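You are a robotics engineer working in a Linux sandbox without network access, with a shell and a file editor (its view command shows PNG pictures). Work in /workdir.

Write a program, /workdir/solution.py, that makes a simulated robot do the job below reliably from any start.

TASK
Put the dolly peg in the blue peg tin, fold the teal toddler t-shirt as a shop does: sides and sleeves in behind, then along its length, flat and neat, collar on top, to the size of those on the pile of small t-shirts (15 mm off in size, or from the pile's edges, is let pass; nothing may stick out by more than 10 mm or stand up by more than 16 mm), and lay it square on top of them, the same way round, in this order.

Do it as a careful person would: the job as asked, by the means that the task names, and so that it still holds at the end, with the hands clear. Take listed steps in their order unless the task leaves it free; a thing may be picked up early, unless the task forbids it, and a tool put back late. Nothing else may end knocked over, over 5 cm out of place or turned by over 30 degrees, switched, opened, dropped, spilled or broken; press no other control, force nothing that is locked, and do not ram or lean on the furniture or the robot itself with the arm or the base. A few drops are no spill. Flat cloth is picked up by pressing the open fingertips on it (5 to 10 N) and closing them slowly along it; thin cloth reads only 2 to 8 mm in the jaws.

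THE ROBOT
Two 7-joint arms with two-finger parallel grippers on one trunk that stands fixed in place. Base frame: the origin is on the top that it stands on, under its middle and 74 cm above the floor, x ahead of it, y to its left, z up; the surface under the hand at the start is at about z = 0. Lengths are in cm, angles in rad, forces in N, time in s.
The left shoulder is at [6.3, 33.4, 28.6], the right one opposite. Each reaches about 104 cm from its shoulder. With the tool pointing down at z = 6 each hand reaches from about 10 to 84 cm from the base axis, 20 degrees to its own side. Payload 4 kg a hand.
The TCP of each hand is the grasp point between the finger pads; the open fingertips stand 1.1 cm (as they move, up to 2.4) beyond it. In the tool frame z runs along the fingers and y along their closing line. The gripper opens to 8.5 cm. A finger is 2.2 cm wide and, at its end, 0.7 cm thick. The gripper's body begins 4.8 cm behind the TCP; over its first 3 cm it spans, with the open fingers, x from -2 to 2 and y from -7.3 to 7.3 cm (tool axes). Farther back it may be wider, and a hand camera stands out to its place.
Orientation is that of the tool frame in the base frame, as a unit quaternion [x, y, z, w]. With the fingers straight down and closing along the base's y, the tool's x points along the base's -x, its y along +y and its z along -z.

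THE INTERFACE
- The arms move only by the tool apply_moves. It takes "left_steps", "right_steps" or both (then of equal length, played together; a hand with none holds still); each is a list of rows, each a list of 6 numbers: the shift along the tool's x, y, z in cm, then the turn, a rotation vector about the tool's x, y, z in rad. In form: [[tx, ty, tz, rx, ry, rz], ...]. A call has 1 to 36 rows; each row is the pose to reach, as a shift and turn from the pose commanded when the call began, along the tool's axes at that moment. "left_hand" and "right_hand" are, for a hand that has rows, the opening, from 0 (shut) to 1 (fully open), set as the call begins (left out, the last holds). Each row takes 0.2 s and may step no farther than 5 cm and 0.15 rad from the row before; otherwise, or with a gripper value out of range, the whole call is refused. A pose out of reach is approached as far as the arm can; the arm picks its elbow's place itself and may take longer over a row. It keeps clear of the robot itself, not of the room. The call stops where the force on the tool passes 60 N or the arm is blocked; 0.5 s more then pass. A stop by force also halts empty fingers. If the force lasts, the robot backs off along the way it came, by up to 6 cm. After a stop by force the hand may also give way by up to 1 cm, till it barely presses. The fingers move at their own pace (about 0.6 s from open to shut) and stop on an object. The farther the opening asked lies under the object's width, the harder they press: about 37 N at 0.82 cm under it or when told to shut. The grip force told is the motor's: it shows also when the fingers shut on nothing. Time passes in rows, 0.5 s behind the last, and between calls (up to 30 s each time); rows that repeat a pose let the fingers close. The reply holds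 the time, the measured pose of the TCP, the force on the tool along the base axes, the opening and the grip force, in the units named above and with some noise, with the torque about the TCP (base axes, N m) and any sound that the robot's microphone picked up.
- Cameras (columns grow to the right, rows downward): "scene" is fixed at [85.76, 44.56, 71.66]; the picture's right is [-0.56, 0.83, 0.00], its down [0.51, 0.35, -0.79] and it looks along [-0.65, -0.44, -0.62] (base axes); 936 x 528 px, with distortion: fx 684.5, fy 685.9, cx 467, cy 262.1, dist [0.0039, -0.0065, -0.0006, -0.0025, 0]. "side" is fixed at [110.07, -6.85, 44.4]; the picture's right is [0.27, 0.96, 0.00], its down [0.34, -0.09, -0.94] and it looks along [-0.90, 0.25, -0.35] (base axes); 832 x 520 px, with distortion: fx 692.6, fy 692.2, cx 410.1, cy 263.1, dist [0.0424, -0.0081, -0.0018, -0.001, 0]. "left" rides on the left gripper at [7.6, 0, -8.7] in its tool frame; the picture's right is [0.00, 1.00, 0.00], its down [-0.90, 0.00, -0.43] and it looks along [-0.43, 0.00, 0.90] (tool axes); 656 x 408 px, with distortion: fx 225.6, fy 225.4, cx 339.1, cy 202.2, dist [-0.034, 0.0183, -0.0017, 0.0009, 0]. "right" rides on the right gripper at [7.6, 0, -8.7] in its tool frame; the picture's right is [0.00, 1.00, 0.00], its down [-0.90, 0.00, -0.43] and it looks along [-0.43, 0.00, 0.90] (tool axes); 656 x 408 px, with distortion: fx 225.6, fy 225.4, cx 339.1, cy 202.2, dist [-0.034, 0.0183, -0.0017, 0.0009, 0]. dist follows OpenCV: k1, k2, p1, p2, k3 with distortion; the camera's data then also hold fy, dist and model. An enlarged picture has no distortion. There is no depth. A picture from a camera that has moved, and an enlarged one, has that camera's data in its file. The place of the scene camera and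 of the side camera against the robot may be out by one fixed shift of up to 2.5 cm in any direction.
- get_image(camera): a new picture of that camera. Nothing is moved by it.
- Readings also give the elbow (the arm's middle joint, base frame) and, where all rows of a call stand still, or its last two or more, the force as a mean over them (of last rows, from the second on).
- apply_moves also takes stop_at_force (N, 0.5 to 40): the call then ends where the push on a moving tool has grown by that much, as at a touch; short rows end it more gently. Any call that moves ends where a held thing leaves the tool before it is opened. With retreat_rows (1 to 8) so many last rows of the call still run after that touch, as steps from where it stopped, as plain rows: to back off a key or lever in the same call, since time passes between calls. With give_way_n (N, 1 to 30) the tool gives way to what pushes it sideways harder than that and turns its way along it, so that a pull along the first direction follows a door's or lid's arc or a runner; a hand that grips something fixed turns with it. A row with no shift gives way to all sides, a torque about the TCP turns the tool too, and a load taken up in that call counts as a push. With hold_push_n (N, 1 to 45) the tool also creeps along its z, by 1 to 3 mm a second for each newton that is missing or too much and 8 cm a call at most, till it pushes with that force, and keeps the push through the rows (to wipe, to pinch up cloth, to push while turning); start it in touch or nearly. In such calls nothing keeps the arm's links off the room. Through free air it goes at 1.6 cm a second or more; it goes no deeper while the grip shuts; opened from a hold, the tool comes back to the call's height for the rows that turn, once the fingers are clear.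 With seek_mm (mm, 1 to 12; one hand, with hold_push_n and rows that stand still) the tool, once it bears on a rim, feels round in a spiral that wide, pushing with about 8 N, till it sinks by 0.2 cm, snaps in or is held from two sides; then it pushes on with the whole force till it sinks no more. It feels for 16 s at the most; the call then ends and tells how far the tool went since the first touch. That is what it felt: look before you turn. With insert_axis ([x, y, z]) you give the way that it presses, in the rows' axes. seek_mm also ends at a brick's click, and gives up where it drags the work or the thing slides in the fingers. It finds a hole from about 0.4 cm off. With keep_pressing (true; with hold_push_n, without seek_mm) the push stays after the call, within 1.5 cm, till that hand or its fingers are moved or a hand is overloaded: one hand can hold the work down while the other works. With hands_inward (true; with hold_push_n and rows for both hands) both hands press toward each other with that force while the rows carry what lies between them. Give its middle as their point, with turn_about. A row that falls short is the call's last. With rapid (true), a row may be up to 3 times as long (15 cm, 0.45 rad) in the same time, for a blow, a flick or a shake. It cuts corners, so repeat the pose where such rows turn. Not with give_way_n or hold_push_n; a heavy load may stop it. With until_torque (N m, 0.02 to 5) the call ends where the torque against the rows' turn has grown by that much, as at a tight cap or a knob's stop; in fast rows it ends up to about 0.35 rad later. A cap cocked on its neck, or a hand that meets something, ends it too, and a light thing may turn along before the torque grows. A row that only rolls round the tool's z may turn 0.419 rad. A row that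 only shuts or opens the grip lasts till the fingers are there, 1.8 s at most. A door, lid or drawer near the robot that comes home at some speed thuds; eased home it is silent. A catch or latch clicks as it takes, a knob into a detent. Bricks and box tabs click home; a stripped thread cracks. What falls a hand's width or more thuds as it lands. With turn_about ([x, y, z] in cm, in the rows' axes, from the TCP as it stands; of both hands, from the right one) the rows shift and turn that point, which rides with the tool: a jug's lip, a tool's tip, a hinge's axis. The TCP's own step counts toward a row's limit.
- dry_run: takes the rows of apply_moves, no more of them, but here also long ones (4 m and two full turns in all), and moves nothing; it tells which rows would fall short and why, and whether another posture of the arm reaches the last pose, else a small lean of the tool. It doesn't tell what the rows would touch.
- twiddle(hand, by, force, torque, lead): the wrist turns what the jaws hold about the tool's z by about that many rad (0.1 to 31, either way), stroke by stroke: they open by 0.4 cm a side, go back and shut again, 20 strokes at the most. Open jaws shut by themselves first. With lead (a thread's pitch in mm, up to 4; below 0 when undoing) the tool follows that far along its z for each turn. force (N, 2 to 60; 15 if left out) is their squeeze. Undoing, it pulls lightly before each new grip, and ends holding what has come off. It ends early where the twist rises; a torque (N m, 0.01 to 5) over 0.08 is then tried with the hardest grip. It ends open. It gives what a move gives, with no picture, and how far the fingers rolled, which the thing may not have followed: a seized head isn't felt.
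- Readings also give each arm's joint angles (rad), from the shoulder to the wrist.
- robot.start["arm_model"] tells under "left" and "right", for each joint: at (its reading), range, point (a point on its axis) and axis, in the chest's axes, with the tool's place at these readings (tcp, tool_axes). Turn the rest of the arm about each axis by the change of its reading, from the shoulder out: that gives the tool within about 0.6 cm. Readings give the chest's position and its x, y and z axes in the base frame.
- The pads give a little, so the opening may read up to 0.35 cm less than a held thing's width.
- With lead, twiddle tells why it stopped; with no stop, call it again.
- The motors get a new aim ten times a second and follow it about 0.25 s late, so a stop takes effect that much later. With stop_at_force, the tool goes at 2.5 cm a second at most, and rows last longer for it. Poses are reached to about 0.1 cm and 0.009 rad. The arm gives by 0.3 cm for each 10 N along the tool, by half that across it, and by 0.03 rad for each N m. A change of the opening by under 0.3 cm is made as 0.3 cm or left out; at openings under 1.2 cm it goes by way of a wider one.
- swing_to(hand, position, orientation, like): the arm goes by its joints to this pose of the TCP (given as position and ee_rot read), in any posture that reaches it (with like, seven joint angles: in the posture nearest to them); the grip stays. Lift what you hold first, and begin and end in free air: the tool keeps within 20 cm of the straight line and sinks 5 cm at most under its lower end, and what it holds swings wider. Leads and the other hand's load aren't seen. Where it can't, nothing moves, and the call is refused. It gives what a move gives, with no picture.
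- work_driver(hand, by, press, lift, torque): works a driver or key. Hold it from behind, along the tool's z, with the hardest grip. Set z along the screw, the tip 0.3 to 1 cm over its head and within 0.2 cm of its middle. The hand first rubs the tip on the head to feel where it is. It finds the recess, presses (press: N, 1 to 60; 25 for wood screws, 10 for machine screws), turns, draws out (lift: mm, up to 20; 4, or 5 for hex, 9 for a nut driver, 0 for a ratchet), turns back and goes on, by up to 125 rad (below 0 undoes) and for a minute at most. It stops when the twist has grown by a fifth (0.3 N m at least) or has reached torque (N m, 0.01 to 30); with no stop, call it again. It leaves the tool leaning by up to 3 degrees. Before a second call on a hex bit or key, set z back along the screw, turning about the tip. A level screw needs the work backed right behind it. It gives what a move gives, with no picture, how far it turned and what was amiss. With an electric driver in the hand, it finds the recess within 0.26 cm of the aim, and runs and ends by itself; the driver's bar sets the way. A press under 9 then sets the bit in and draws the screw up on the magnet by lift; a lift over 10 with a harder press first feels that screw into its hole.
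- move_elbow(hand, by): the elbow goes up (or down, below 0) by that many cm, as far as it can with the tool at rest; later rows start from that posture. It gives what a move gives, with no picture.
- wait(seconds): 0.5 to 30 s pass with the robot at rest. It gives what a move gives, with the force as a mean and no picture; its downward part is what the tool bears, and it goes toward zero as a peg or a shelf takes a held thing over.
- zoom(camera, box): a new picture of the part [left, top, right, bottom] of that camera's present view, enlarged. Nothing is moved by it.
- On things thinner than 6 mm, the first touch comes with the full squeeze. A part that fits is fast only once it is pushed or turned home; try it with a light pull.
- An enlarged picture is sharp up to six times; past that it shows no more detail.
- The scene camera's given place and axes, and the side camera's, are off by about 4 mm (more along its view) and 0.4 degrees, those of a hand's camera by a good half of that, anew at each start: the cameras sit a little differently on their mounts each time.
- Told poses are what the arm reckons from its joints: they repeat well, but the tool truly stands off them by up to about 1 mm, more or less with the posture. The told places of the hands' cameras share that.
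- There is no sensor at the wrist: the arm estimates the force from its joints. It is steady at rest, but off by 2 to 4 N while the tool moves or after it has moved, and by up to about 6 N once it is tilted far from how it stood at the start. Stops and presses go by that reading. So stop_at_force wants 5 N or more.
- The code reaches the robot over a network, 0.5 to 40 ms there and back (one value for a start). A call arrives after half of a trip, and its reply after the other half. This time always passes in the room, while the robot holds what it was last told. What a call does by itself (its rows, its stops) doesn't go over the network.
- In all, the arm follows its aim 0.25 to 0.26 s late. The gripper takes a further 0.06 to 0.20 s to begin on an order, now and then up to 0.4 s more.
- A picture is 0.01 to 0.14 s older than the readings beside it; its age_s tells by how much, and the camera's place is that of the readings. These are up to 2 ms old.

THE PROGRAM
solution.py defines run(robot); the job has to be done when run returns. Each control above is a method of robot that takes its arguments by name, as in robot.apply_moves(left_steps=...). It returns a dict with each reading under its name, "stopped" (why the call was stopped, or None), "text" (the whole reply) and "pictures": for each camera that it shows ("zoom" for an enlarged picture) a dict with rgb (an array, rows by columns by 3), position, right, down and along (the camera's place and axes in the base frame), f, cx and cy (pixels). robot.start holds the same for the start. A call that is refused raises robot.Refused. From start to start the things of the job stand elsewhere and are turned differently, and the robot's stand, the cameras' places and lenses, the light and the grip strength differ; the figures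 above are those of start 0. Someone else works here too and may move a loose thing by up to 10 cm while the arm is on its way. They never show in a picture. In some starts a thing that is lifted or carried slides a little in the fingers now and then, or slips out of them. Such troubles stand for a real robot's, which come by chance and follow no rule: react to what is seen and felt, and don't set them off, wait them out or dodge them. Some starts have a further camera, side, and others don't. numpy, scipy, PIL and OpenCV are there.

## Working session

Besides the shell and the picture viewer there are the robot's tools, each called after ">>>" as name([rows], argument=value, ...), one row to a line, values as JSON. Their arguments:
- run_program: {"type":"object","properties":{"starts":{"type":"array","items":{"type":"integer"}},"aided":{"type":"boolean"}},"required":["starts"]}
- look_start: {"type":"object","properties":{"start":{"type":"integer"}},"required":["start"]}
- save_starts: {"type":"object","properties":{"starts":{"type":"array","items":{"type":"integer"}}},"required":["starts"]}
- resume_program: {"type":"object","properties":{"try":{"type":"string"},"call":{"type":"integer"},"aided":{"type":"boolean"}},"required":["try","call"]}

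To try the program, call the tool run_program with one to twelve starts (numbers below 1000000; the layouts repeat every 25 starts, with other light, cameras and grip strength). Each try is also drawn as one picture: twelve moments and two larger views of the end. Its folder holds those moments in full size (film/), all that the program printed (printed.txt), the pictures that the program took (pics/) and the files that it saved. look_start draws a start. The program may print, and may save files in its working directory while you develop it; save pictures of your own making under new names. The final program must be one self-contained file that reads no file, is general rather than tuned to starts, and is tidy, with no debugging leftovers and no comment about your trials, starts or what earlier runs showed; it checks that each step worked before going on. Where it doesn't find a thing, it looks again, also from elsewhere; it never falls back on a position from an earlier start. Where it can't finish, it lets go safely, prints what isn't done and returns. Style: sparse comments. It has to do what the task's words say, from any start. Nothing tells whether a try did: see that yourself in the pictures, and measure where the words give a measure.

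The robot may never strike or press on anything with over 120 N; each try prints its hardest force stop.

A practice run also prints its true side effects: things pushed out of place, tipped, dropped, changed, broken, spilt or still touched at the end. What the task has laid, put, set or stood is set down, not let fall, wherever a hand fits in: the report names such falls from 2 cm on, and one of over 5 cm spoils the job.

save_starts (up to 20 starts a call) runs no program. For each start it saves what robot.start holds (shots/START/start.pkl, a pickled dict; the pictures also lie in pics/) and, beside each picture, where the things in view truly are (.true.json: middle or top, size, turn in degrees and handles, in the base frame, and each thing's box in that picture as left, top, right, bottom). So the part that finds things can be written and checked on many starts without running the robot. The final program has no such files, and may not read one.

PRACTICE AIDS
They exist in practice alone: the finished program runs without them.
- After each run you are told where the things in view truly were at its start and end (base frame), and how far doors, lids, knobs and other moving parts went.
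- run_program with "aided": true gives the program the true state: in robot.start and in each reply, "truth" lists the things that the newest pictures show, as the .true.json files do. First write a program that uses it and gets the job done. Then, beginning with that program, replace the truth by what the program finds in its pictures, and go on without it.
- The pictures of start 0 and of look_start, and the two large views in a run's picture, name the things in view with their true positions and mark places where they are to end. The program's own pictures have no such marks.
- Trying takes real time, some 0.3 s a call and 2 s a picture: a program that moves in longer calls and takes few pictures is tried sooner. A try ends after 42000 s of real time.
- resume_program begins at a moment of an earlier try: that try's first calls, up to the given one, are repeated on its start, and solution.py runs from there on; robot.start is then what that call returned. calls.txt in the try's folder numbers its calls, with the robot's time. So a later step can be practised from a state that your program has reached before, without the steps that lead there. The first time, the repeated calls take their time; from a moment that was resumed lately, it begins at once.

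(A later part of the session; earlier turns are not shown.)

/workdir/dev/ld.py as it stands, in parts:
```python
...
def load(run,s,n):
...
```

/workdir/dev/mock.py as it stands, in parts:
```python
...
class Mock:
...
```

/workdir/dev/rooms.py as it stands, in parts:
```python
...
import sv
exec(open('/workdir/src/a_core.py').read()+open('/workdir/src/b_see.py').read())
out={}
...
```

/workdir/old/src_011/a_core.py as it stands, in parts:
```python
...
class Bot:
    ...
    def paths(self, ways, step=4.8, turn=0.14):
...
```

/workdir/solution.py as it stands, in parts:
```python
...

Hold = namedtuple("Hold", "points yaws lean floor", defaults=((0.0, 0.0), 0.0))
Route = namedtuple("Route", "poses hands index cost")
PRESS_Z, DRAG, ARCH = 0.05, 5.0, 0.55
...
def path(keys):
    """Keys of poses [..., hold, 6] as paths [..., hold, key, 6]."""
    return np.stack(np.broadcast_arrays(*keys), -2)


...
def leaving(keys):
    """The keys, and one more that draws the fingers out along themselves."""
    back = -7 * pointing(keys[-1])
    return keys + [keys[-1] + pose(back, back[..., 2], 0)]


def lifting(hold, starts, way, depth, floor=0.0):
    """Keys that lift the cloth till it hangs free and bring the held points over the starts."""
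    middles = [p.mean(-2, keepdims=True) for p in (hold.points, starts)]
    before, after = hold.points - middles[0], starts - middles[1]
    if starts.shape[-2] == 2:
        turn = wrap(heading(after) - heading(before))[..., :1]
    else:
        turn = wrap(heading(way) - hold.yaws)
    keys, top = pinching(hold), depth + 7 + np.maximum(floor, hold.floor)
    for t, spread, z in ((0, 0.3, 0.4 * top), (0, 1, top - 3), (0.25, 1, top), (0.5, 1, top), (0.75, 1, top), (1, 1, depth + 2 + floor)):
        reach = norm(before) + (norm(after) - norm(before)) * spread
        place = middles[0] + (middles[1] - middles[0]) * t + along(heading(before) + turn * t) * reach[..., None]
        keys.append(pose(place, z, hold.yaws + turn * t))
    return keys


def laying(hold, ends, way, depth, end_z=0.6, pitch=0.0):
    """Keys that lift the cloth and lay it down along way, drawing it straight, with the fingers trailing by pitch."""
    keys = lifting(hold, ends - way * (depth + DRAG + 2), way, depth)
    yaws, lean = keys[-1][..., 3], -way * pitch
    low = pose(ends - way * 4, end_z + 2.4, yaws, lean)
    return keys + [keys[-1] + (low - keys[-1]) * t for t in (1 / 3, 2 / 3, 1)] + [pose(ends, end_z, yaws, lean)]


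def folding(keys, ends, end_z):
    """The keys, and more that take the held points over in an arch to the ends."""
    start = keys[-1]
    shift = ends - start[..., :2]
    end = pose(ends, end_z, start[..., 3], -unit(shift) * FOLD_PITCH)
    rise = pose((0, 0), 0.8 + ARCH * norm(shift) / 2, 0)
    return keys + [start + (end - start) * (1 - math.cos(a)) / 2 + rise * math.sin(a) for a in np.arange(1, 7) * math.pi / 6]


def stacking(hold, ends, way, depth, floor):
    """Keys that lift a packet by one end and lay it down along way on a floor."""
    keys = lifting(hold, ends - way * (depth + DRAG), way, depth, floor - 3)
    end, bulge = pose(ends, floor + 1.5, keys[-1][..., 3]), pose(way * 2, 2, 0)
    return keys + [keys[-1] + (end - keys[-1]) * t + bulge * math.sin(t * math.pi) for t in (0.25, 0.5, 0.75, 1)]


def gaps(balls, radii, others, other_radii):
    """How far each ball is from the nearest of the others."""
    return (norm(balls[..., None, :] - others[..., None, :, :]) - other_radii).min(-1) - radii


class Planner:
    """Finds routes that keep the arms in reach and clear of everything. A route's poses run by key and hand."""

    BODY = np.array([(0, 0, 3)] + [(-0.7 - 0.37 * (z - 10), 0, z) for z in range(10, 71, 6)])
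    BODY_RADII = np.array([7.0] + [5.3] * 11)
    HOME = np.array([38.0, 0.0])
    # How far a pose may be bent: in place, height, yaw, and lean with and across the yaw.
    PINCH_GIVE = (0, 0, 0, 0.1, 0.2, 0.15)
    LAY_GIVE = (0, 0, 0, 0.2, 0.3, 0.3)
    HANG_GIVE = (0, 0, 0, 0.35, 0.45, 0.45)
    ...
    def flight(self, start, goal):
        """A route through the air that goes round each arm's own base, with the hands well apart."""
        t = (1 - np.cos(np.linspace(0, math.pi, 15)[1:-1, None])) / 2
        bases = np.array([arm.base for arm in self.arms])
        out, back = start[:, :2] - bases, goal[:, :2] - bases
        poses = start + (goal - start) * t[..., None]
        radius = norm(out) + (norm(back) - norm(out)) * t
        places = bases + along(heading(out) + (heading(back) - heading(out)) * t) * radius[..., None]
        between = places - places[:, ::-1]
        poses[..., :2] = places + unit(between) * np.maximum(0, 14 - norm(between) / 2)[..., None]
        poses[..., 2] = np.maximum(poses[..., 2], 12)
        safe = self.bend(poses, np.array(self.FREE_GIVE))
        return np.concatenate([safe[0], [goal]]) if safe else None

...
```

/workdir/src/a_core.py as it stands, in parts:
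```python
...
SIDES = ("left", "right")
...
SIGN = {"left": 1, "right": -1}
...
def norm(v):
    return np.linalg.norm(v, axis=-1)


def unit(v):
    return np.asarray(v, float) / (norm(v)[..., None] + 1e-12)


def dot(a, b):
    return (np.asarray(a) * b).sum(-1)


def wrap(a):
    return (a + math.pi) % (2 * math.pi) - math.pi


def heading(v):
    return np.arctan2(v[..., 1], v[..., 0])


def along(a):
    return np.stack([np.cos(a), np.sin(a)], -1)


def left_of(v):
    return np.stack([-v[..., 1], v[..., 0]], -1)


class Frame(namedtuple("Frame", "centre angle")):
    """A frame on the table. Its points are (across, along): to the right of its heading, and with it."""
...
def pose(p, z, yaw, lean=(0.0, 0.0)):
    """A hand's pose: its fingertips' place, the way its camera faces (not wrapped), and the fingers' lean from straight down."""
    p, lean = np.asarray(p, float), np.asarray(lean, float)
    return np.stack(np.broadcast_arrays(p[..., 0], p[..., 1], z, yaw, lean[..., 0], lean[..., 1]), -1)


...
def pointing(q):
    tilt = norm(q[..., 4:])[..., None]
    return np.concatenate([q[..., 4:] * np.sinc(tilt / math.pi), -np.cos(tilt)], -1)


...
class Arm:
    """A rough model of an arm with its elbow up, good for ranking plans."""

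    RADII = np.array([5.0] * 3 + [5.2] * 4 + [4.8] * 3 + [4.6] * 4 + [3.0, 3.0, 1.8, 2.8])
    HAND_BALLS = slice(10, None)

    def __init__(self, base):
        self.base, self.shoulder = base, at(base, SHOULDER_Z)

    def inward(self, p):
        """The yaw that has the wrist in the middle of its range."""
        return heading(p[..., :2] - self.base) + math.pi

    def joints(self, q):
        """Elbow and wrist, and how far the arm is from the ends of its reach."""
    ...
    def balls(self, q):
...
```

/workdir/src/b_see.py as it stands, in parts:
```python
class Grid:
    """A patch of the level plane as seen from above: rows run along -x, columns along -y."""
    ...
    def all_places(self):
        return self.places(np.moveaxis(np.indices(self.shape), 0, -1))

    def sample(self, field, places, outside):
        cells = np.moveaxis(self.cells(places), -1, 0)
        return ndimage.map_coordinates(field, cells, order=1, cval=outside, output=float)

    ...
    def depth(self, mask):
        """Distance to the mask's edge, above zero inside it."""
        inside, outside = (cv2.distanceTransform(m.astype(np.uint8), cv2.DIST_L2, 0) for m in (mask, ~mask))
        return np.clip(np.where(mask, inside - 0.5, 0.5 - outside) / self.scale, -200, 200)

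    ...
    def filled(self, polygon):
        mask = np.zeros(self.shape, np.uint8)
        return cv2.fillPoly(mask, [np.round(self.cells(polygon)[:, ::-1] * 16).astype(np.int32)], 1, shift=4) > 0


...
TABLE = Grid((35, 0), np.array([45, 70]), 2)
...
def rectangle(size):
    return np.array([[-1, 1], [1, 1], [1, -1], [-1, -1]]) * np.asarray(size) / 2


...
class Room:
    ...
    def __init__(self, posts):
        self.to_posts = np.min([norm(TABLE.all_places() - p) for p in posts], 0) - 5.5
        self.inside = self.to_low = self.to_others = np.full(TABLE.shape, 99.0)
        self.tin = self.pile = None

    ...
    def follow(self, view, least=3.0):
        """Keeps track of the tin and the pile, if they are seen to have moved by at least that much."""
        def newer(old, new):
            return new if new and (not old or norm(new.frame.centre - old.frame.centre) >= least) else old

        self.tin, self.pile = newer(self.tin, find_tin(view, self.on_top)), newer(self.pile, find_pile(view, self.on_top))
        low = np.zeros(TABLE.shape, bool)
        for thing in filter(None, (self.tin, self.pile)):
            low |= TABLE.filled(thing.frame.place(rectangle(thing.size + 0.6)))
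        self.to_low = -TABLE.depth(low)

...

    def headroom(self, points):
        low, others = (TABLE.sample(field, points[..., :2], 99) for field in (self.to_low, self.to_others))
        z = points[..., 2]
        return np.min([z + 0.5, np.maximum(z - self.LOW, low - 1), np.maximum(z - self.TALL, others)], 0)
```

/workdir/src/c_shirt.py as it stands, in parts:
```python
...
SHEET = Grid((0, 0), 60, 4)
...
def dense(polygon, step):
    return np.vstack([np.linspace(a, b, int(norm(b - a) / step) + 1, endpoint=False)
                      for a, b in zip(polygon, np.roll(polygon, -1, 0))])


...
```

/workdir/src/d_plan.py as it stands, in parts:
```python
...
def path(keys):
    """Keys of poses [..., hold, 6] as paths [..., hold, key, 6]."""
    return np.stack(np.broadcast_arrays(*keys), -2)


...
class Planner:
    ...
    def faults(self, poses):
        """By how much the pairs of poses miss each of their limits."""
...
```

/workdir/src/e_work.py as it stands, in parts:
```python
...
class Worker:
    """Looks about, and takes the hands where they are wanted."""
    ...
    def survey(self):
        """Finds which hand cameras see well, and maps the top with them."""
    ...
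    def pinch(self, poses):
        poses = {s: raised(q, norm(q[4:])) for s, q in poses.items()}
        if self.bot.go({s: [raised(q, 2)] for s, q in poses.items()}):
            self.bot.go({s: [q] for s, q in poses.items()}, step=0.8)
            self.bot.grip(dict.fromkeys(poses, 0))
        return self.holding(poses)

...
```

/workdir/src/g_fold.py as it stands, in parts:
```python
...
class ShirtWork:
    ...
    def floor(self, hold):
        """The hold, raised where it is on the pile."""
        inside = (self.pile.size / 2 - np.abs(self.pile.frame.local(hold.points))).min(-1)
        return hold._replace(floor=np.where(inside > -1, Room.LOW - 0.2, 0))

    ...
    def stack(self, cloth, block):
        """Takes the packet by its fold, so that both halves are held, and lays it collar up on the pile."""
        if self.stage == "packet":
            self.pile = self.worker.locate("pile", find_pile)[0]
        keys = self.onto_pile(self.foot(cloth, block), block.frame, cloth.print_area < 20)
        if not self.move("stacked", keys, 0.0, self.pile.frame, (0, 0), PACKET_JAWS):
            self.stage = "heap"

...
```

View /workdir/v/lay.jpg

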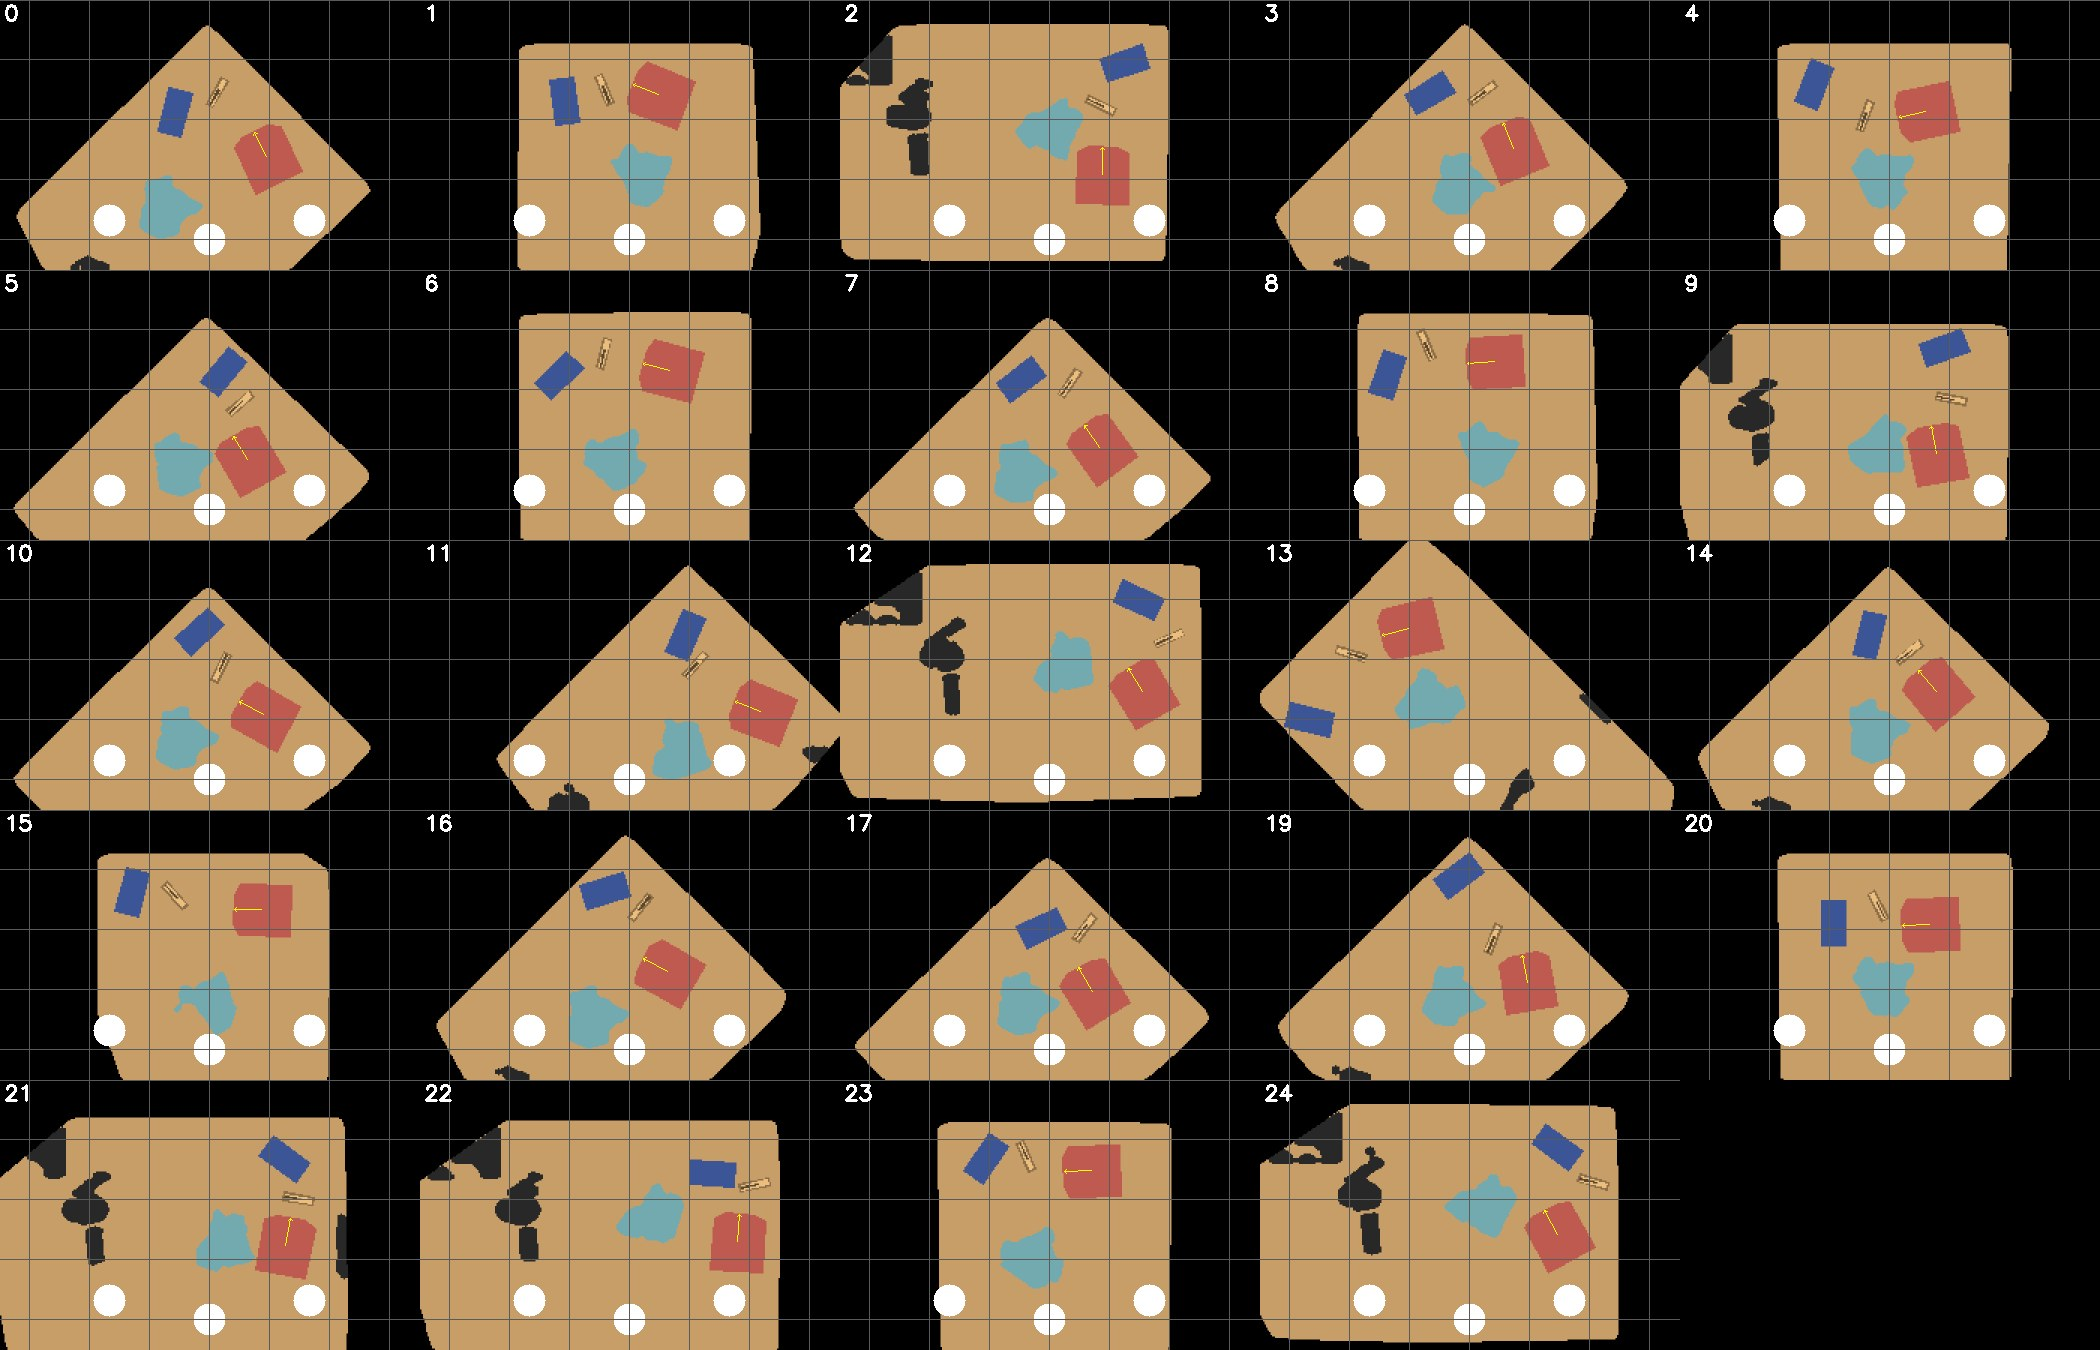

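View /workdir/v/s.jpg

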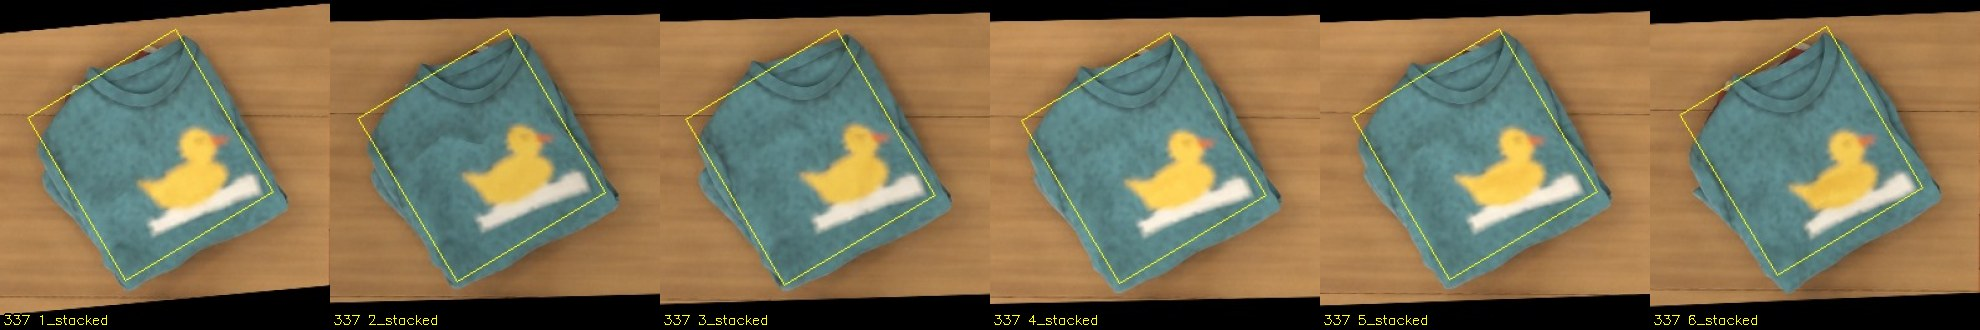

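```bash
cd /workdir; python3 - <<'E'
import pickle,numpy as np
np.set_printoptions(precision=2,suppress=True,linewidth=200)
s=pickle.load(open('shots/0/start.pkl','rb'))
for k,v in s['arm_model']['left'].items(): print(k,np.array(v).tolist())
for n in range(25):
    try: s=pickle.load(open(f'shots/{n}/start.pkl','rb'))
    except Exception as e: continue
    print(n,np.round(s['arm_model']['left']['point'][0],1).tolist(),np.round(s['arm_model']['right']['point'][0],1).tolist(),s['chest position'],end=' | ')
print()
R=pickle.load(open('dev/rooms.pkl','rb')); print(R[0]['truth']['blue peg tin'])
E
grep -h CANNOT runs/027*/log.txt runs/015*/log.txt | cut -c1-330 | head -20; cat runs/015_start362/printed.txt | tail -5; ls runs/015_start362; ls runs | grep 015 | tr '\n' ' '; nproc; python3 -c "import numpy,scipy;print(numpy.__version__,scipy.__version__)"
```

```text
at [0.70197, 0.37158, 1.14843, 1.73922, -0.355, 1.26205, -2.60874]
range [[-3.05433, 3.05433], [-2.19911, 2.19911], [-3.05433, 3.05433], [0.03491, 2.53073], [-3.05433, 3.05433], [-2.04204, 2.04204], [-3.05433, 3.05433]]
point [[6.0, 33.0, -12.83], [6.35, 33.41, 0.0], [12.59, 28.97, 19.61], [18.67, 23.48, 39.0], [36.04, 33.0, 32.47], [44.75, 38.1, 29.27], [44.78, 38.09, 12.52]]
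axis [[0.0, 0.0, -1.0], [0.6458, 0.7635, 0.0], [0.2772, -0.2344, 0.9318], [-0.3843, 0.8618, 0.3311], [0.8217, 0.4828, -0.3029], [-0.5066, 0.8622, -0.0001], [0.001, 0.0004, -1.0]]
slides [False, False, False, False, False, False, False]
tcp [44.79, 38.09, -1.68]
tool_axes [[-1.0, 0.0016, -0.001], [0.0016, 1.0, 0.0004], [0.001, 0.0004, -1.0]]
0 [6.0, 33.0, -12.8] [6.0, -33.0, -12.8] [0.01, -0.0, 28.58] | 1 [6.0, 33.0, -12.8] [6.0, -33.0, -12.8] [0.0, 0.0, 28.58] | 2 [6.0, 33.0, -12.8] [6.0, -33.0, -12.8] [-0.01, 0.01, 28.59] | 3 [6.0, 33.0, -12.8] [6.0, -33.0, -12.8] [0.02, 0.0, 28.59] | 4 [6.0, 33.0, -12.8] [6.0, -33.0, -12.8] [-0.01, -0.0, 28.59] | 5 [6.0, 33.0, -12.8] [6.0, -33.0, -12.8] [0.01, -0.02, 28.6] | 6 [6.0, 33.0, -12.8] [6.0, -33.0, -12.8] [0.01, 0.0, 28.58] | 7 [6.0, 33.0, -12.8] [6.0, -33.0, -12.8] [-0.01, 0.0, 28.59] | 8 [6.0, 33.0, -12.8] [6.0, -33.0, -12.8] [0.01, -0.01, 28.57] | 9 [6.0, 33.0, -12.8] [6.0, -33.0, -12.8] [-0.0, 0.01, 28.56] | 10 [6.0, 33.0, -12.8] [6.0, -33.0, -12.8] [0.0, -0.0, 28.59] | 11 [6.0, 33.0, -12.8] [6.0, -33.0, -12.8] [0.0, -0.0, 28.58] | 12 [6.0, 33.0, -12.8] [6.0, -33.0, -12.8] [0.01, -0.0, 28.6] | 13 [6.0, 33.0, -12.8] [6.0, -33.0, -12.8] [0.02, -0.02, 28.57] | 14 [6.0, 33.0, -12.8] [6.0, -33.0, -12.8] [-0.01, 0.01, 28.58] | 15 [6.0, 33.0, -12.8] [6.0, -33.0, -12.8] [0.02, -0.0, 28.57] | 16 [6.0, 33.0, -12.8] [6.0, -33.0, -12.8] [-0.0, 0.0, 28.6] | 17 [6.0, 33.0, -12.8] [6.0, -33.0, -12.8] [-0.0, 0.0, 28.57] | 18 [6.0, 33.0, -12.8] [6.0, -33.0, -12.8] [0.01, 0.01, 28.59] | 19 [6.0, 33.0, -12.8] [6.0, -33.0, -12.8] [-0.0, 0.01, 28.57] | 20 [6.0, 33.0, -12.8] [6.0, -33.0, -12.8] [-0.0, -0.0, 28.57] | 21 [6.0, 33.0, -12.8] [6.0, -33.0, -12.8] [-0.01, 0.01, 28.58] | 22 [6.0, 33.0, -12.8] [6.0, -33.0, -12.8] [0.0, -0.0, 28.56] | 23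 [6.0, 33.0, -12.8] [6.0, -33.0, -12.8] [0.01, 0.02, 28.57] | 24 [6.0, 33.0, -12.8] [6.0, -33.0, -12.8] [-0.01, -0.02, 28.59] | 
{'name': 'blue peg tin', 'centre': [42.7, 11.6, 1.8], 'size': [15.0, 8.0, 3.5], 'yaw': 165.0, 'tilt': 0, 'foot_top_z': [0.0, 3.5]}
   CANNOT left hand would fall short: row 9, 10, 11 (row 9: the arm would meet the other arm; short by 1.9 cm and 0.0 rad; another posture of the arm reaches the last pose) {'left': [27.0, -11.2, 9.6, 1.6, 0.0, 0.0]}
   CANNOT left hand would fall short: row 15, 16, 17, 18, 19, 20 (row 15: the arm would meet the other arm; short by 2.1 cm and 0.0 rad; another posture of the arm reaches the last pose) {'left': [25.7, -21.6, 9.6, 1.7, 0.0, 0.0]}
   CANNOT left hand would fall short: row 12, 13, 14, 15, 16, 17 (row 12: the arm would meet the other arm; short by 1.4 cm and 0.0 rad; another posture of the arm reaches the last pose) {'left': [18.9, -8.3, 9.6, 1.7, 0.0, 0.0]}
   CANNOT left hand would fall short: row 11 (row 11: the arm would meet the other arm; short by 4.7 cm and 0.175 rad; another posture of the arm reaches the last pose) / right hand would fall short: row 11 (row 11: the arm would meet the other arm; short by 6.8 cm and 0.297 rad; another posture of the arm reaches the last pose)
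   CANNOT left hand would fall short: row 11 (row 11: the arm would meet the other arm; short by 4.2 cm and 0.192 rad; another posture of the arm reaches the last pose) / right hand would fall short: row 11 (row 11: the arm would meet the other arm; short by 9.0 cm and 0.262 rad; another posture of the arm reaches the last pose)
   CANNOT left hand would fall short: row 11 (row 11: the arm would meet the other arm; short by 3.6 cm and 0.262 rad; another posture of the arm reaches the last pose) / right hand would fall short: row 11 (row 11: the arm would meet the other arm; short by 6.9 cm and 0.297 rad; another posture of the arm reaches the last pose)
   CANNOT left hand would fall short: row 11 (row 11: the arm would meet the other arm; short by 3.6 cm and 0.262 rad; another posture of the arm reaches the last pose) / right hand would fall short: row 11 (row 11: the arm would meet the other arm; short by 6.8 cm and 0.314 rad; another posture of the arm reaches the last pose)
   CANNOT left hand would fall short: row 12 (row 12: the arm would meet the other arm; short by 3.2 cm and 0.332 rad; another posture of the arm reaches the last pose) / right hand would fall short: row 12 (row 12: the arm would meet the other arm; short by 6.0 cm and 0.175 rad; another posture of the arm reaches the last pose)
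   CANNOT left hand would fall short: row 12 (row 12: the arm would meet the other arm; short by 3.3 cm and 0.314 rad; another posture of the arm reaches the last pose) / right hand would fall short: row 12 (row 12: the arm would meet the other arm; short by 6.0 cm and 0.175 rad; another posture of the arm reaches the last pose)
   CANNOT left hand would fall short: row 11 (row 11: the arm would meet the other arm; short by 4.5 cm and 0.279 rad; another posture of the arm reaches the last pose) / right hand would fall short: row 11 (row 11: the arm would meet the other arm; short by 8.8 cm and 0.401 rad; another posture of the arm reaches the last pose)
   CANNOT left hand would fall short: row 11 (row 11: the arm would meet the other arm; short by 4.5 cm and 0.279 rad; another posture of the arm reaches the last pose) / right hand would fall short: row 11 (row 11: the arm would meet the other arm; short by 8.8 cm and 0.401 rad; another posture of the arm reaches the last pose)
   CANNOT left hand would fall short: row 11 (row 11: the arm would meet the other arm; short by 4.0 cm and 0.279 rad; another posture of the arm reaches the last pose) / right hand would fall short: row 11 (row 11: the arm would meet the other arm; short by 7.5 cm and 0.209 rad; another posture of the arm reaches the last pose)
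   CANNOT left hand would fall short: row 11 (row 11: the arm would meet the other arm; short by 3.3 cm and 0.227 rad; another posture of the arm reaches the last pose) / right hand would fall short: row 11 (row 11: the arm would meet the other arm; short by 9.7 cm and 0.314 rad; another posture of the arm reaches the last pose)
   CANNOT left hand would fall short: row 11, 14 (row 11: the arm would meet the other arm; short by 4.0 cm and 0.297 rad; another posture of the arm reaches the last pose) / right hand would fall short: row 11 (row 11: the arm would meet the other arm; short by 7.2 cm and 0.297 rad; another posture of the arm reaches the last p
   CANNOT left hand would fall short: row 11, 14 (row 11: the arm would meet the other arm; short by 3.9 cm and 0.279 rad; another posture of the arm reaches the last pose) / right hand would fall short: row 11 (row 11: the arm would meet the other arm; short by 7.3 cm and 0.297 rad; another posture of the arm reaches the last p
   CANNOT right hand would fall short: row 12 (row 12: the arm would meet the other arm; short by 3.8 cm and 0.105 rad; another posture of the arm reaches the last pose) {'left': [26.5, 20.5, 8.0, 2.9, -0.5, 0.3], 'right': [52.5, 15.1, 8.0, 2.9, 0.5, -0.5]}
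   CANNOT left hand would fall short: row 12 (row 12: the arm would meet the other arm; short by 2.3 cm and 0.227 rad; another posture of the arm reaches the last pose) / right hand would fall short: row 12 (row 12: the arm would meet the other arm; short by 2.6 cm and 0.087 rad; another posture of the arm reaches the last pose)
   CANNOT left hand would fall short: row 11 (row 11: the arm would meet the other arm; short by 3.5 cm and 0.297 rad; another posture of the arm reaches the last pose) / right hand would fall short: row 11 (row 11: the arm would meet the other arm; short by 7.2 cm and 0.297 rad; another posture of the arm reaches the last pose)
   CANNOT left hand would fall short: row 11 (row 11: the arm would meet the other arm; short by 3.5 cm and 0.297 rad; another posture of the arm reaches the last pose) / right hand would fall short: row 11 (row 11: the arm would meet the other arm; short by 7.2 cm and 0.297 rad; another posture of the arm reaches the last pose)
   CANNOT right hand would fall short: row 8 (row 8: the arm would meet the other arm; short by 0.6 cm and 0.017 rad; no clear posture reaches the last pose from here) {'right': [24.2, 12.4, 11.0, 2.1, 0.1, -0.7], 'left': [36.4, 19.2, 11.0, 2.1, 0.2, -0.5]}
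Not finished (dev limit): the t-shirt is not neatly folded on the pile.
calls.txt
film
film.png
log.txt
pics
printed.txt
solution.py
top10_open.jpg
top11_open.jpg
top12_cuffs.jpg
top13_open.jpg
top1_heap.jpg
top2_kite.jpg
top3_hung.jpg
top4_cuffs.jpg
top5_open.jpg
top6_open.jpg
top7_side.jpg
top8_kite.jpg
top9_hung.jpg
view1.pkl
view10.pkl
view11.pkl
view12.pkl
view13.pkl
view2.pkl
view3.pkl
view4.pkl
view5.pkl
view6.pkl
view7.pkl
view8.pkl
view9.pkl
015_start327 015_start334 015_start337 015_start347 015_start349 015_start352 015_start359 015_start362 015_start374 015_start377 015_start384 015_start387 2
2.3.5 1.16.1
```

```bash
cd /workdir; mkdir -p old2; cp src/* old2/; cat > dev/sp.py <<'E'
import sys; sys.path.insert(0,'/workdir/dev'); sys.argv=['x']
from mock import *
M=Mock(1); W=Worker(M); M.worker=W
for h in SIDES: M.q[h]=W.bot.cmd[h]
W.survey(); P=W.planner
rng=np.random.default_rng(0)
q=P.parked+rng.normal(0,1,(20000,2,6))*(10,10,5,.5,.2,.2)
def T(f,name):
    t=time.time(); r=f(); print(name,round((time.time()-t)/len(q)*1e6,1),'us'); return r
T(lambda:P.faults(q),'plain')
for n in (250,1000,4000):
    T(lambda:[P.faults(q[i:i+n]) for i in range(0,len(q),n)],f'chunk{n}')
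    T(lambda:[P.faults(np.asfortranarray(q[i:i+n])) for i in range(0,len(q),n)],f'F{n}')
    T(lambda:[P.arms[0].balls(np.asfortranarray(q[i:i+n,0])) for i in range(0,len(q),n)],f'balls F{n}')
b=P.arms[0].balls(np.asfortranarray(q[:1000,0])); print(b.strides)
b=np.asfortranarray(b,np.float32)
def g2(a,b,R):
    d=a[:,:,None]-b[:,None]; return (np.sqrt((d*d).sum(-1))-R).min(-1)
def g3(a,b,R):
    return (np.sqrt(sum((a[:,:,None,k]-b[:,None,:,k])**2 for k in range(3)))-R).min(-1)
R=Arm.RADII.astype(np.float32)
T(lambda:[g2(b,b,R) for i in range(20)],'g2'); T(lambda:[g3(b,b,R) for i in range(20)],'g3')
T(lambda:[W.room.headroom(b[:,10:]) for i in range(20)],'room')
E
OMP_NUM_THREADS=1 python3 dev/sp.py; which gcc cc; lscpu | grep -E "Model name|L2|Flags" | cut -c1-200
```

```text
plain 58.1 us
chunk250 42.8 us
F250 41.2 us
balls F250 1.4 us
chunk1000 42.6 us
F1000 38.9 us
balls F1000 0.7 us
chunk4000 42.1 us
F4000 43.2 us
balls F4000 0.8 us
(432, 24, 8)
g2 0.8 us
g3 0.7 us
room 0.7 uswhich: no gcc in (/usr/local/sbin:/usr/local/bin:/usr/sbin:/usr/bin:/sbin:/bin)
which: no cc in (/usr/local/sbin:/usr/local/bin:/usr/sbin:/usr/bin:/sbin:/bin)
bash: lscpu: command not found
```

```bash
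cd /workdir; cat > src/d_plan.py <<'E'


Hold = namedtuple("Hold", "points yaws")
Route = namedtuple("Route", "poses hands index cost")
PRESS_Z, DRAG, ARCH = 0.05, 5.0, 0.55
LAY_PITCH, FOLD_PITCH = 0.25, 0.7


def path(keys):
    """Keys of poses [..., hold, 6] as paths [..., hold, key, 6]."""
    return np.stack(np.broadcast_arrays(*keys), -2)


def pinching(hold):
    return [pose(hold.points, z, hold.yaws) for z in (8, PRESS_Z)]


def leaving(keys):
    """The keys, and one more that draws the fingers out along themselves."""
    back = -7 * pointing(keys[-1])
    return keys + [keys[-1] + pose(back, back[..., 2], 0)]


def lifting(hold, starts, way, depth):
    """Keys that lift the cloth till it hangs free and bring the held points over the starts."""
    middles = [p.mean(-2, keepdims=True) for p in (hold.points, starts)]
    before, after = hold.points - middles[0], starts - middles[1]
    if starts.shape[-2] == 2:
        turn = wrap(heading(after) - heading(before))[..., :1]
    else:
        turn = wrap(heading(way) - hold.yaws)
    keys, top = pinching(hold), depth + 7
    for t, spread, z in ((0, 0.3, 0.4 * top), (0, 1, top - 3), (0.25, 1, top), (0.5, 1, top), (0.75, 1, top), (1, 1, top - 5)):
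        reach = norm(before) + (norm(after) - norm(before)) * spread
        place = middles[0] + (middles[1] - middles[0]) * t + along(heading(before) + turn * t) * reach[..., None]
        keys.append(pose(place, z, hold.yaws + turn * t))
    return keys


def laying(hold, ends, way, depth, pitch=0.0):
    """Keys that lift the cloth and lay it down along way, drawing it straight, with the fingers trailing by pitch."""
    keys = lifting(hold, ends - way * (depth + DRAG + 2), way, depth)
    yaws, lean = keys[-1][..., 3], -way * pitch
    low = pose(ends - way * 4, 3.3, yaws, lean)
    return keys + [keys[-1] + (low - keys[-1]) * t for t in (1 / 3, 2 / 3, 1)] + [pose(ends, 0.9, yaws, lean)]


def folding(keys, ends, end_z):
    """The keys, and more that take the held points over in an arch to the ends."""
    start = keys[-1]
    shift = ends - start[..., :2]
    end = pose(ends, end_z, start[..., 3], -unit(shift) * FOLD_PITCH)
    rise = pose((0, 0), 0.8 + ARCH * norm(shift) / 2, 0)
    return keys + [start + (end - start) * (1 - math.cos(a)) / 2 + rise * math.sin(a) for a in np.arange(1, 7) * math.pi / 6]


def stacking(hold, ends, way, depth, floor):
    """Keys that lift a packet by one end and lay it down along way on a floor."""
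    keys = lifting(hold, ends - way * (depth + DRAG), way, depth + floor - 3)
    end, bulge = pose(ends, floor + 1.5, keys[-1][..., 3]), pose(way * 2, 2, 0)
    return keys + [keys[-1] + (end - keys[-1]) * t + bulge * math.sin(t * math.pi) for t in (0.25, 0.5, 0.75, 1)]


def gaps(balls, radii, others, other_radii):
    """How far each ball is from the nearest of the others."""
    squares = sum((balls[..., None, k] - others[..., None, :, k]) ** 2 for k in range(3))
    return (np.sqrt(squares) - other_radii).min(-1) - radii


class Planner:
    """Finds routes that keep the arms in reach and clear of everything. A route's poses run by key and hand."""

    BODY = np.array([(0, 0, 3)] + [(-0.7 - 0.37 * (z - 10), 0, z) for z in range(10, 71, 6)], np.float32)
    BODY_RADII = np.array([7.0] + [5.3] * 11, np.float32)
    HOME = np.array([36.0, 0.0])
    # The ways to bend a pair of poses: any at all, or each hand's yaw and its lean with and across that, and a shift of both.
    ANY_BEND = np.eye(12).reshape(12, 2, 6) * (5, 5, 5, 0.3, 0.3, 0.3)
    CLOTH_BEND = np.concatenate([ANY_BEND[[3, 4, 5, 9, 10, 11]], ANY_BEND[:2] + ANY_BEND[6:8]])
    PINCH_STIFFNESS = (3.0, 1.0, 3.0) * 2 + (1e5,) * 2
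    LAY_STIFFNESS = (0.5, 0.15, 0.15) * 2 + (1e5,) * 2
    HANG_STIFFNESS = (0.1, 0.03, 0.03) * 2 + (1e5,) * 2
    CARRY_STIFFNESS = (0.05, 0.02, 0.02) * 2 + (0.05,) * 2

    def __init__(self, arms, room):
        self.arms, self.room, self.chance = [arms[s] for s in SIDES], room, np.random.default_rng(0)
        self.tried = []  # DEV
        parks = [np.array([46.0, 51.0 * SIGN[s]]) for s in SIDES]
        self.parked = np.array([pose(p, 26, arm.inward(p)) for p, arm in zip(parks, self.arms)])

    def spare(self, poses):
        """How far the pairs of poses keep from each of their limits; the first is that the arms don't cross."""
        radii, hand = Arm.RADII, Arm.HAND_BALLS
        balls = [np.asfortranarray(arm.balls(poses[:, i]), np.float32) for i, arm in enumerate(self.arms)]
        between, middle = poses[:, 0, :2] - poses[:, 1, :2], poses[..., :2].mean(1)
        ahead = unit(sum(unit(middle - arm.base) for arm in self.arms) + (0.3, 0))
        spare = [3 * (dot(between, left_of(ahead)) + 0.4 * norm(between))[:, None]]
        for i, (arm, own) in enumerate(zip(self.arms, balls)):
            q = poses[:, i]
            spare += [gaps(own[:, 5:], radii[5:], balls[1 - i], radii) - 1,
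                      gaps(own[:, 7:], radii[7:], self.BODY, self.BODY_RADII) - 1.5,
                      gaps(own[:, hand], radii[hand], own[:, :6], radii[:6]) - 3.5,
                      self.room.headroom(own[:, hand]) - radii[hand],
                      np.c_[2 * arm.joints(q)[2] - 1, (2.8 - np.abs(arm.twist(q))) * 20, (1.3 - norm(q[:, 4:])) * 20]]
        return np.concatenate(spare, 1, dtype=np.float32)

    def faults(self, poses):
        """By how much the pairs of poses miss their limits, rounded off where they just meet them."""
        flat = poses.reshape(-1, 2, 6)
        spare = np.concatenate([self.spare(np.asfortranarray(flat[i:i + 1000])) for i in range(0, len(flat), 1000)])
        return np.ascontiguousarray((np.sqrt(spare ** 2 + 0.2) - spare) / 2).reshape(poses.shape[:-2] + (-1,))

    def bend(self, poses, ways, stiffness, rounds, free=1.0):
        """The routes [route, key, hand, 6] bent to meet their limits, their costs, and their worst faults."""
        ahead, count = along(poses[..., 3]), len(ways)
        nudges, u = 0.01 * np.eye(count + 1, count, -1)[:, None, None], np.zeros(poses.shape[:2] + (count,))

        def bent(u):
            d = np.tensordot(u, ways, 1) * free
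            return poses + np.concatenate([d[..., :4], d[..., 4:5] * ahead + d[..., 5:] * left_of(ahead)], -1)

        smooth = 0.15 * (rounds > 5)
        for _ in range(rounds):
            faults = self.faults(bent(u + nudges))
            slopes = np.moveaxis(faults[1:] - faults[0], 0, -2) * 100
            kinks = -np.diff(u, 2, axis=1, prepend=u[:, :1], append=u[:, -1:])
            pull = slopes @ faults[0, ..., None] + (stiffness * u + smooth * kinks)[..., None]
            step = np.linalg.solve(slopes @ slopes.swapaxes(-1, -2) + np.eye(count) * (stiffness + 0.5)[..., None], pull)[..., 0]
            u -= step / np.maximum(1, norm(step) / 1.5)[..., None]
        faults = self.faults(bent(u))
        costs = (faults ** 2).sum((1, 2)) + (stiffness * u ** 2).sum((1, 2)) + smooth * (np.diff(u, axis=1) ** 2).sum((1, 2))
        return bent(u), costs, faults.max((1, 2))

    def choices(self, paths):
        """Each way to give the paths [path, hold, key, 6] to the hands, and those hands; a hand without one is parked."""
        count, found = paths.shape[1], []
        for hands, flips in itertools.product(itertools.permutations(range(2), count), itertools.product((0, math.pi), repeat=count)):
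            poses = np.tile(self.parked, (len(paths), paths.shape[2], 1, 1))
            for q, hand, flip in zip(paths.swapaxes(0, 1), hands, flips):
                twist = self.arms[hand].twist(q) - flip
                turns = np.round((twist.max(-1) + twist.min(-1)) / (4 * math.pi))[..., None]
                poses[..., hand, :] = q + pose((0, 0), 0, flip + 2 * math.pi * turns)
            found.append((poses, hands))
        return map(np.array, zip(*found))

    def attempts(self, paths, picks, rounds):
        """Bends the likeliest choices for each path, whose second key is the pinch. Results run by pick and path."""
        poses, hands = self.choices(paths.reshape((-1,) + paths.shape[-3:]))
        faults = self.faults(poses)
        order = np.argsort((faults.max(-1) + 2 * faults[..., 0]).sum(-1), 0)[:picks]
        poses, hands = np.concatenate(poses[order, np.arange(order.shape[1])]), hands[order.ravel()]
        free = (hands[..., None] == np.arange(2)).any(1)[:, None, :, None]
        z = np.where(free, poses[..., 2:3], 99).min(2)
        kinds = [np.arange(z.shape[1])[:, None] == 1, z < 6, z > np.maximum(20, z.max(1, keepdims=True) - 4)]
        stiffness = np.select(kinds, [self.PINCH_STIFFNESS, self.LAY_STIFFNESS, self.CARRY_STIFFNESS], self.HANG_STIFFNESS)
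        count = 8 if z.max() > 20 else 6
        return hands, *self.bend(poses, self.CLOTH_BEND[:count], stiffness[..., :count], rounds, free)

    def strain(self, keys):
        """A quick guess at the cost of the best route through the keys."""
        _, _, costs, worst = self.attempts(path(keys), 2, 4)
        return (costs + 5 * np.maximum(0, worst - 1)).reshape(2, -1).min(0)

    def routes(self, paths, costs=0.0):
        """Safe routes along one of the paths [path, hold, key, 6], the cheapest first."""
        count = math.prod(paths.shape[:-3])
        hands, poses, bends, worst = self.attempts(paths, 3 if count > 6 else 8, 14)
        index = np.arange(len(hands)) % count
        costs = np.broadcast_to(costs, count)[index] + bends
        self.tried += [(self.faults(q), q) for q in poses[np.argsort(worst)[:3]]]  # DEV
        return [Route(poses[i], tuple(hands[i]), index[i], costs[i]) for i in np.argsort(costs) if worst[i] < 1]

    def flight(self, start, goal):
        """A route through the air that goes round each arm's own base, with the hands well apart."""
        t = (1 - np.cos(np.linspace(0, math.pi, 15)[:, None])) / 2
        bases = np.array([arm.base for arm in self.arms])
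        out, back = start[:, :2] - bases, goal[:, :2] - bases
        poses = start + (goal - start) * t[..., None]
        radius = norm(out) + (norm(back) - norm(out)) * t
        places = bases + along(heading(out) + (heading(back) - heading(out)) * t) * radius[..., None]
        between = places - places[:, ::-1]
        poses[..., :2] = places + unit(between) * np.maximum(0, 14 - norm(between) / 2)[..., None]
        poses[..., 2] = np.maximum(poses[..., 2], 12)
        (poses,), _, worst = self.bend(poses[None, 1:-1], self.ANY_BEND, np.full((1, 13, 12), 0.07), 14)
        return np.concatenate([poses, [goal]]) if worst[0] < 1 else None

    def placements(self, outlines, judge):
        """The best frames for a piece of work, and their costs: for what its weighted outlines lie on, and as judged."""
        lattice = Grid((0, 0), 60, 0.3).all_places().reshape(-1, 2)
        parts = [np.vstack([dense(o, 2.5), lattice[SHEET.sample(SHEET.filled(o), lattice, 0) > 0.5]]) for o, _ in outlines]
        points, hazard = np.vstack(parts), self.room.hazard()
        weights = np.concatenate([np.full(len(part), weight) for part, (_, weight) in zip(parts, outlines)])

        def frames(spots):
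            return Frame(spots[:, None, :2], spots[:, 2:])

        def ground(spots):
            places = frames(spots).place(points)
            return TABLE.sample(hazard, places, 10) @ weights + (norm(np.average(places, 1, weights) - self.HOME) / 12) ** 2

        centres, spots = Grid(self.HOME, np.array([36, 54]), 1 / 4).all_places().reshape(-1, 2), []
        for angle in np.arange(24) * math.pi / 12:
            turned = np.c_[centres + self.chance.uniform(-2, 2, 2), np.full(len(centres), angle)]
            spots.append(turned[np.argsort(ground(turned))[:12]])
        spots = np.vstack(spots)
        costs = ground(spots) + judge(frames(spots))
        for parents, spread in ((20, 2.0), (10, 1.2), (5, 0.7)):
            near = np.repeat(spots[np.argsort(costs)[:parents]], 60 // parents, 0)
            near += self.chance.normal(0, spread, near.shape) * (1, 1, 0.06)
            spots, costs = np.vstack([spots, near]), np.r_[costs, ground(near) + judge(frames(near))]
        best = []
        for i in np.argsort(costs):
            if len(best) < 12 and all(norm((spots[i] - spots[j]) * (1, 1, 20)) > 0.5 * len(best) for j in best):
                best.append(i)
        return frames(spots[best]), costs[best]
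E
python3 - <<'E'
import re
p='/workdir/src/a_core.py'; s=open(p).read()
s=s.replace("[3.0, 3.0, 1.8, 2.8])","[3.0, 3.0, 1.8, 2.8], np.float32)")
open(p,'w').write(s)
p='/workdir/src/b_see.py'; s=open(p).read()
s=s.replace("""        self.inside = self.to_low = self.to_others = np.full(TABLE.shape, 99.0)""","""        self.inside = self.to_tin = self.to_pile = self.to_low = self.to_others = np.full(TABLE.shape, 99.0)""")
a=s.index("        low = np.zeros(TABLE.shape, bool)"); b=s.index("    def headroom")
s=s[:a]+'''        self.to_tin, self.to_pile = (-TABLE.depth(TABLE.filled(thing.frame.place(rectangle(thing.size + 0.6)))) if thing
                                     else np.full(TABLE.shape, 99.0) for thing in (self.tin, self.pile))
        self.to_low = np.minimum(self.to_tin, self.to_pile)

    def hazard(self):
        """How bad each place is for cloth to lie on."""
        kinds = ((self.inside, 9, 0.1), (self.to_posts, 5, 0.1), (self.to_pile, 3, 0.03), (self.to_tin, 3, 0.08),
                 (self.to_others - 2, 9, 0.1), (TABLE.all_places()[..., 0], 9, 0.03))
        return sum(weight * np.clip(1.5 - distance, 0, most) ** 2 for distance, most, weight in kinds)

    def footing(self, points):
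        """How bad it is to plan a pinch at these points, given that the cloth may come to lie a little off."""
        clear = np.min([self.inside + 1, self.to_tin, np.maximum(self.to_pile, 1.5 - self.to_pile), self.to_others], 0)
        return TABLE.sample(np.clip(5.5 - clear, 0, 6) ** 2 + 3 * (self.to_pile < 0), points, 40).sum(-1)

    def ground(self, places):
        """The height of cloth that is draped over the low things."""
        return np.clip(self.LOW - 0.4 - 1.2 * TABLE.sample(self.to_low, places, 99), 0, self.LOW - 0.4)

    def stood_on(self, keys):
        """The keys of a move, raised where its pinch is on the pile or its fingers pass over the low things."""
        on_pile = TABLE.sample(self.to_pile, keys[1][..., :2], 99) < 0.5
        rises = [on_pile * (self.LOW - 0.2)] * 2
        rises += [(TABLE.sample(self.to_low, q[..., :2], 99) < 3) * np.maximum(0, self.LOW + 0.9 - q[..., 2]) for q in keys[2:]]
        return [q + pose((0, 0), rise, 0) for q, rise in zip(keys, rises)]

'''+s[b:]
open(p,'w').write(s)
E
```

```text
(no output)
```

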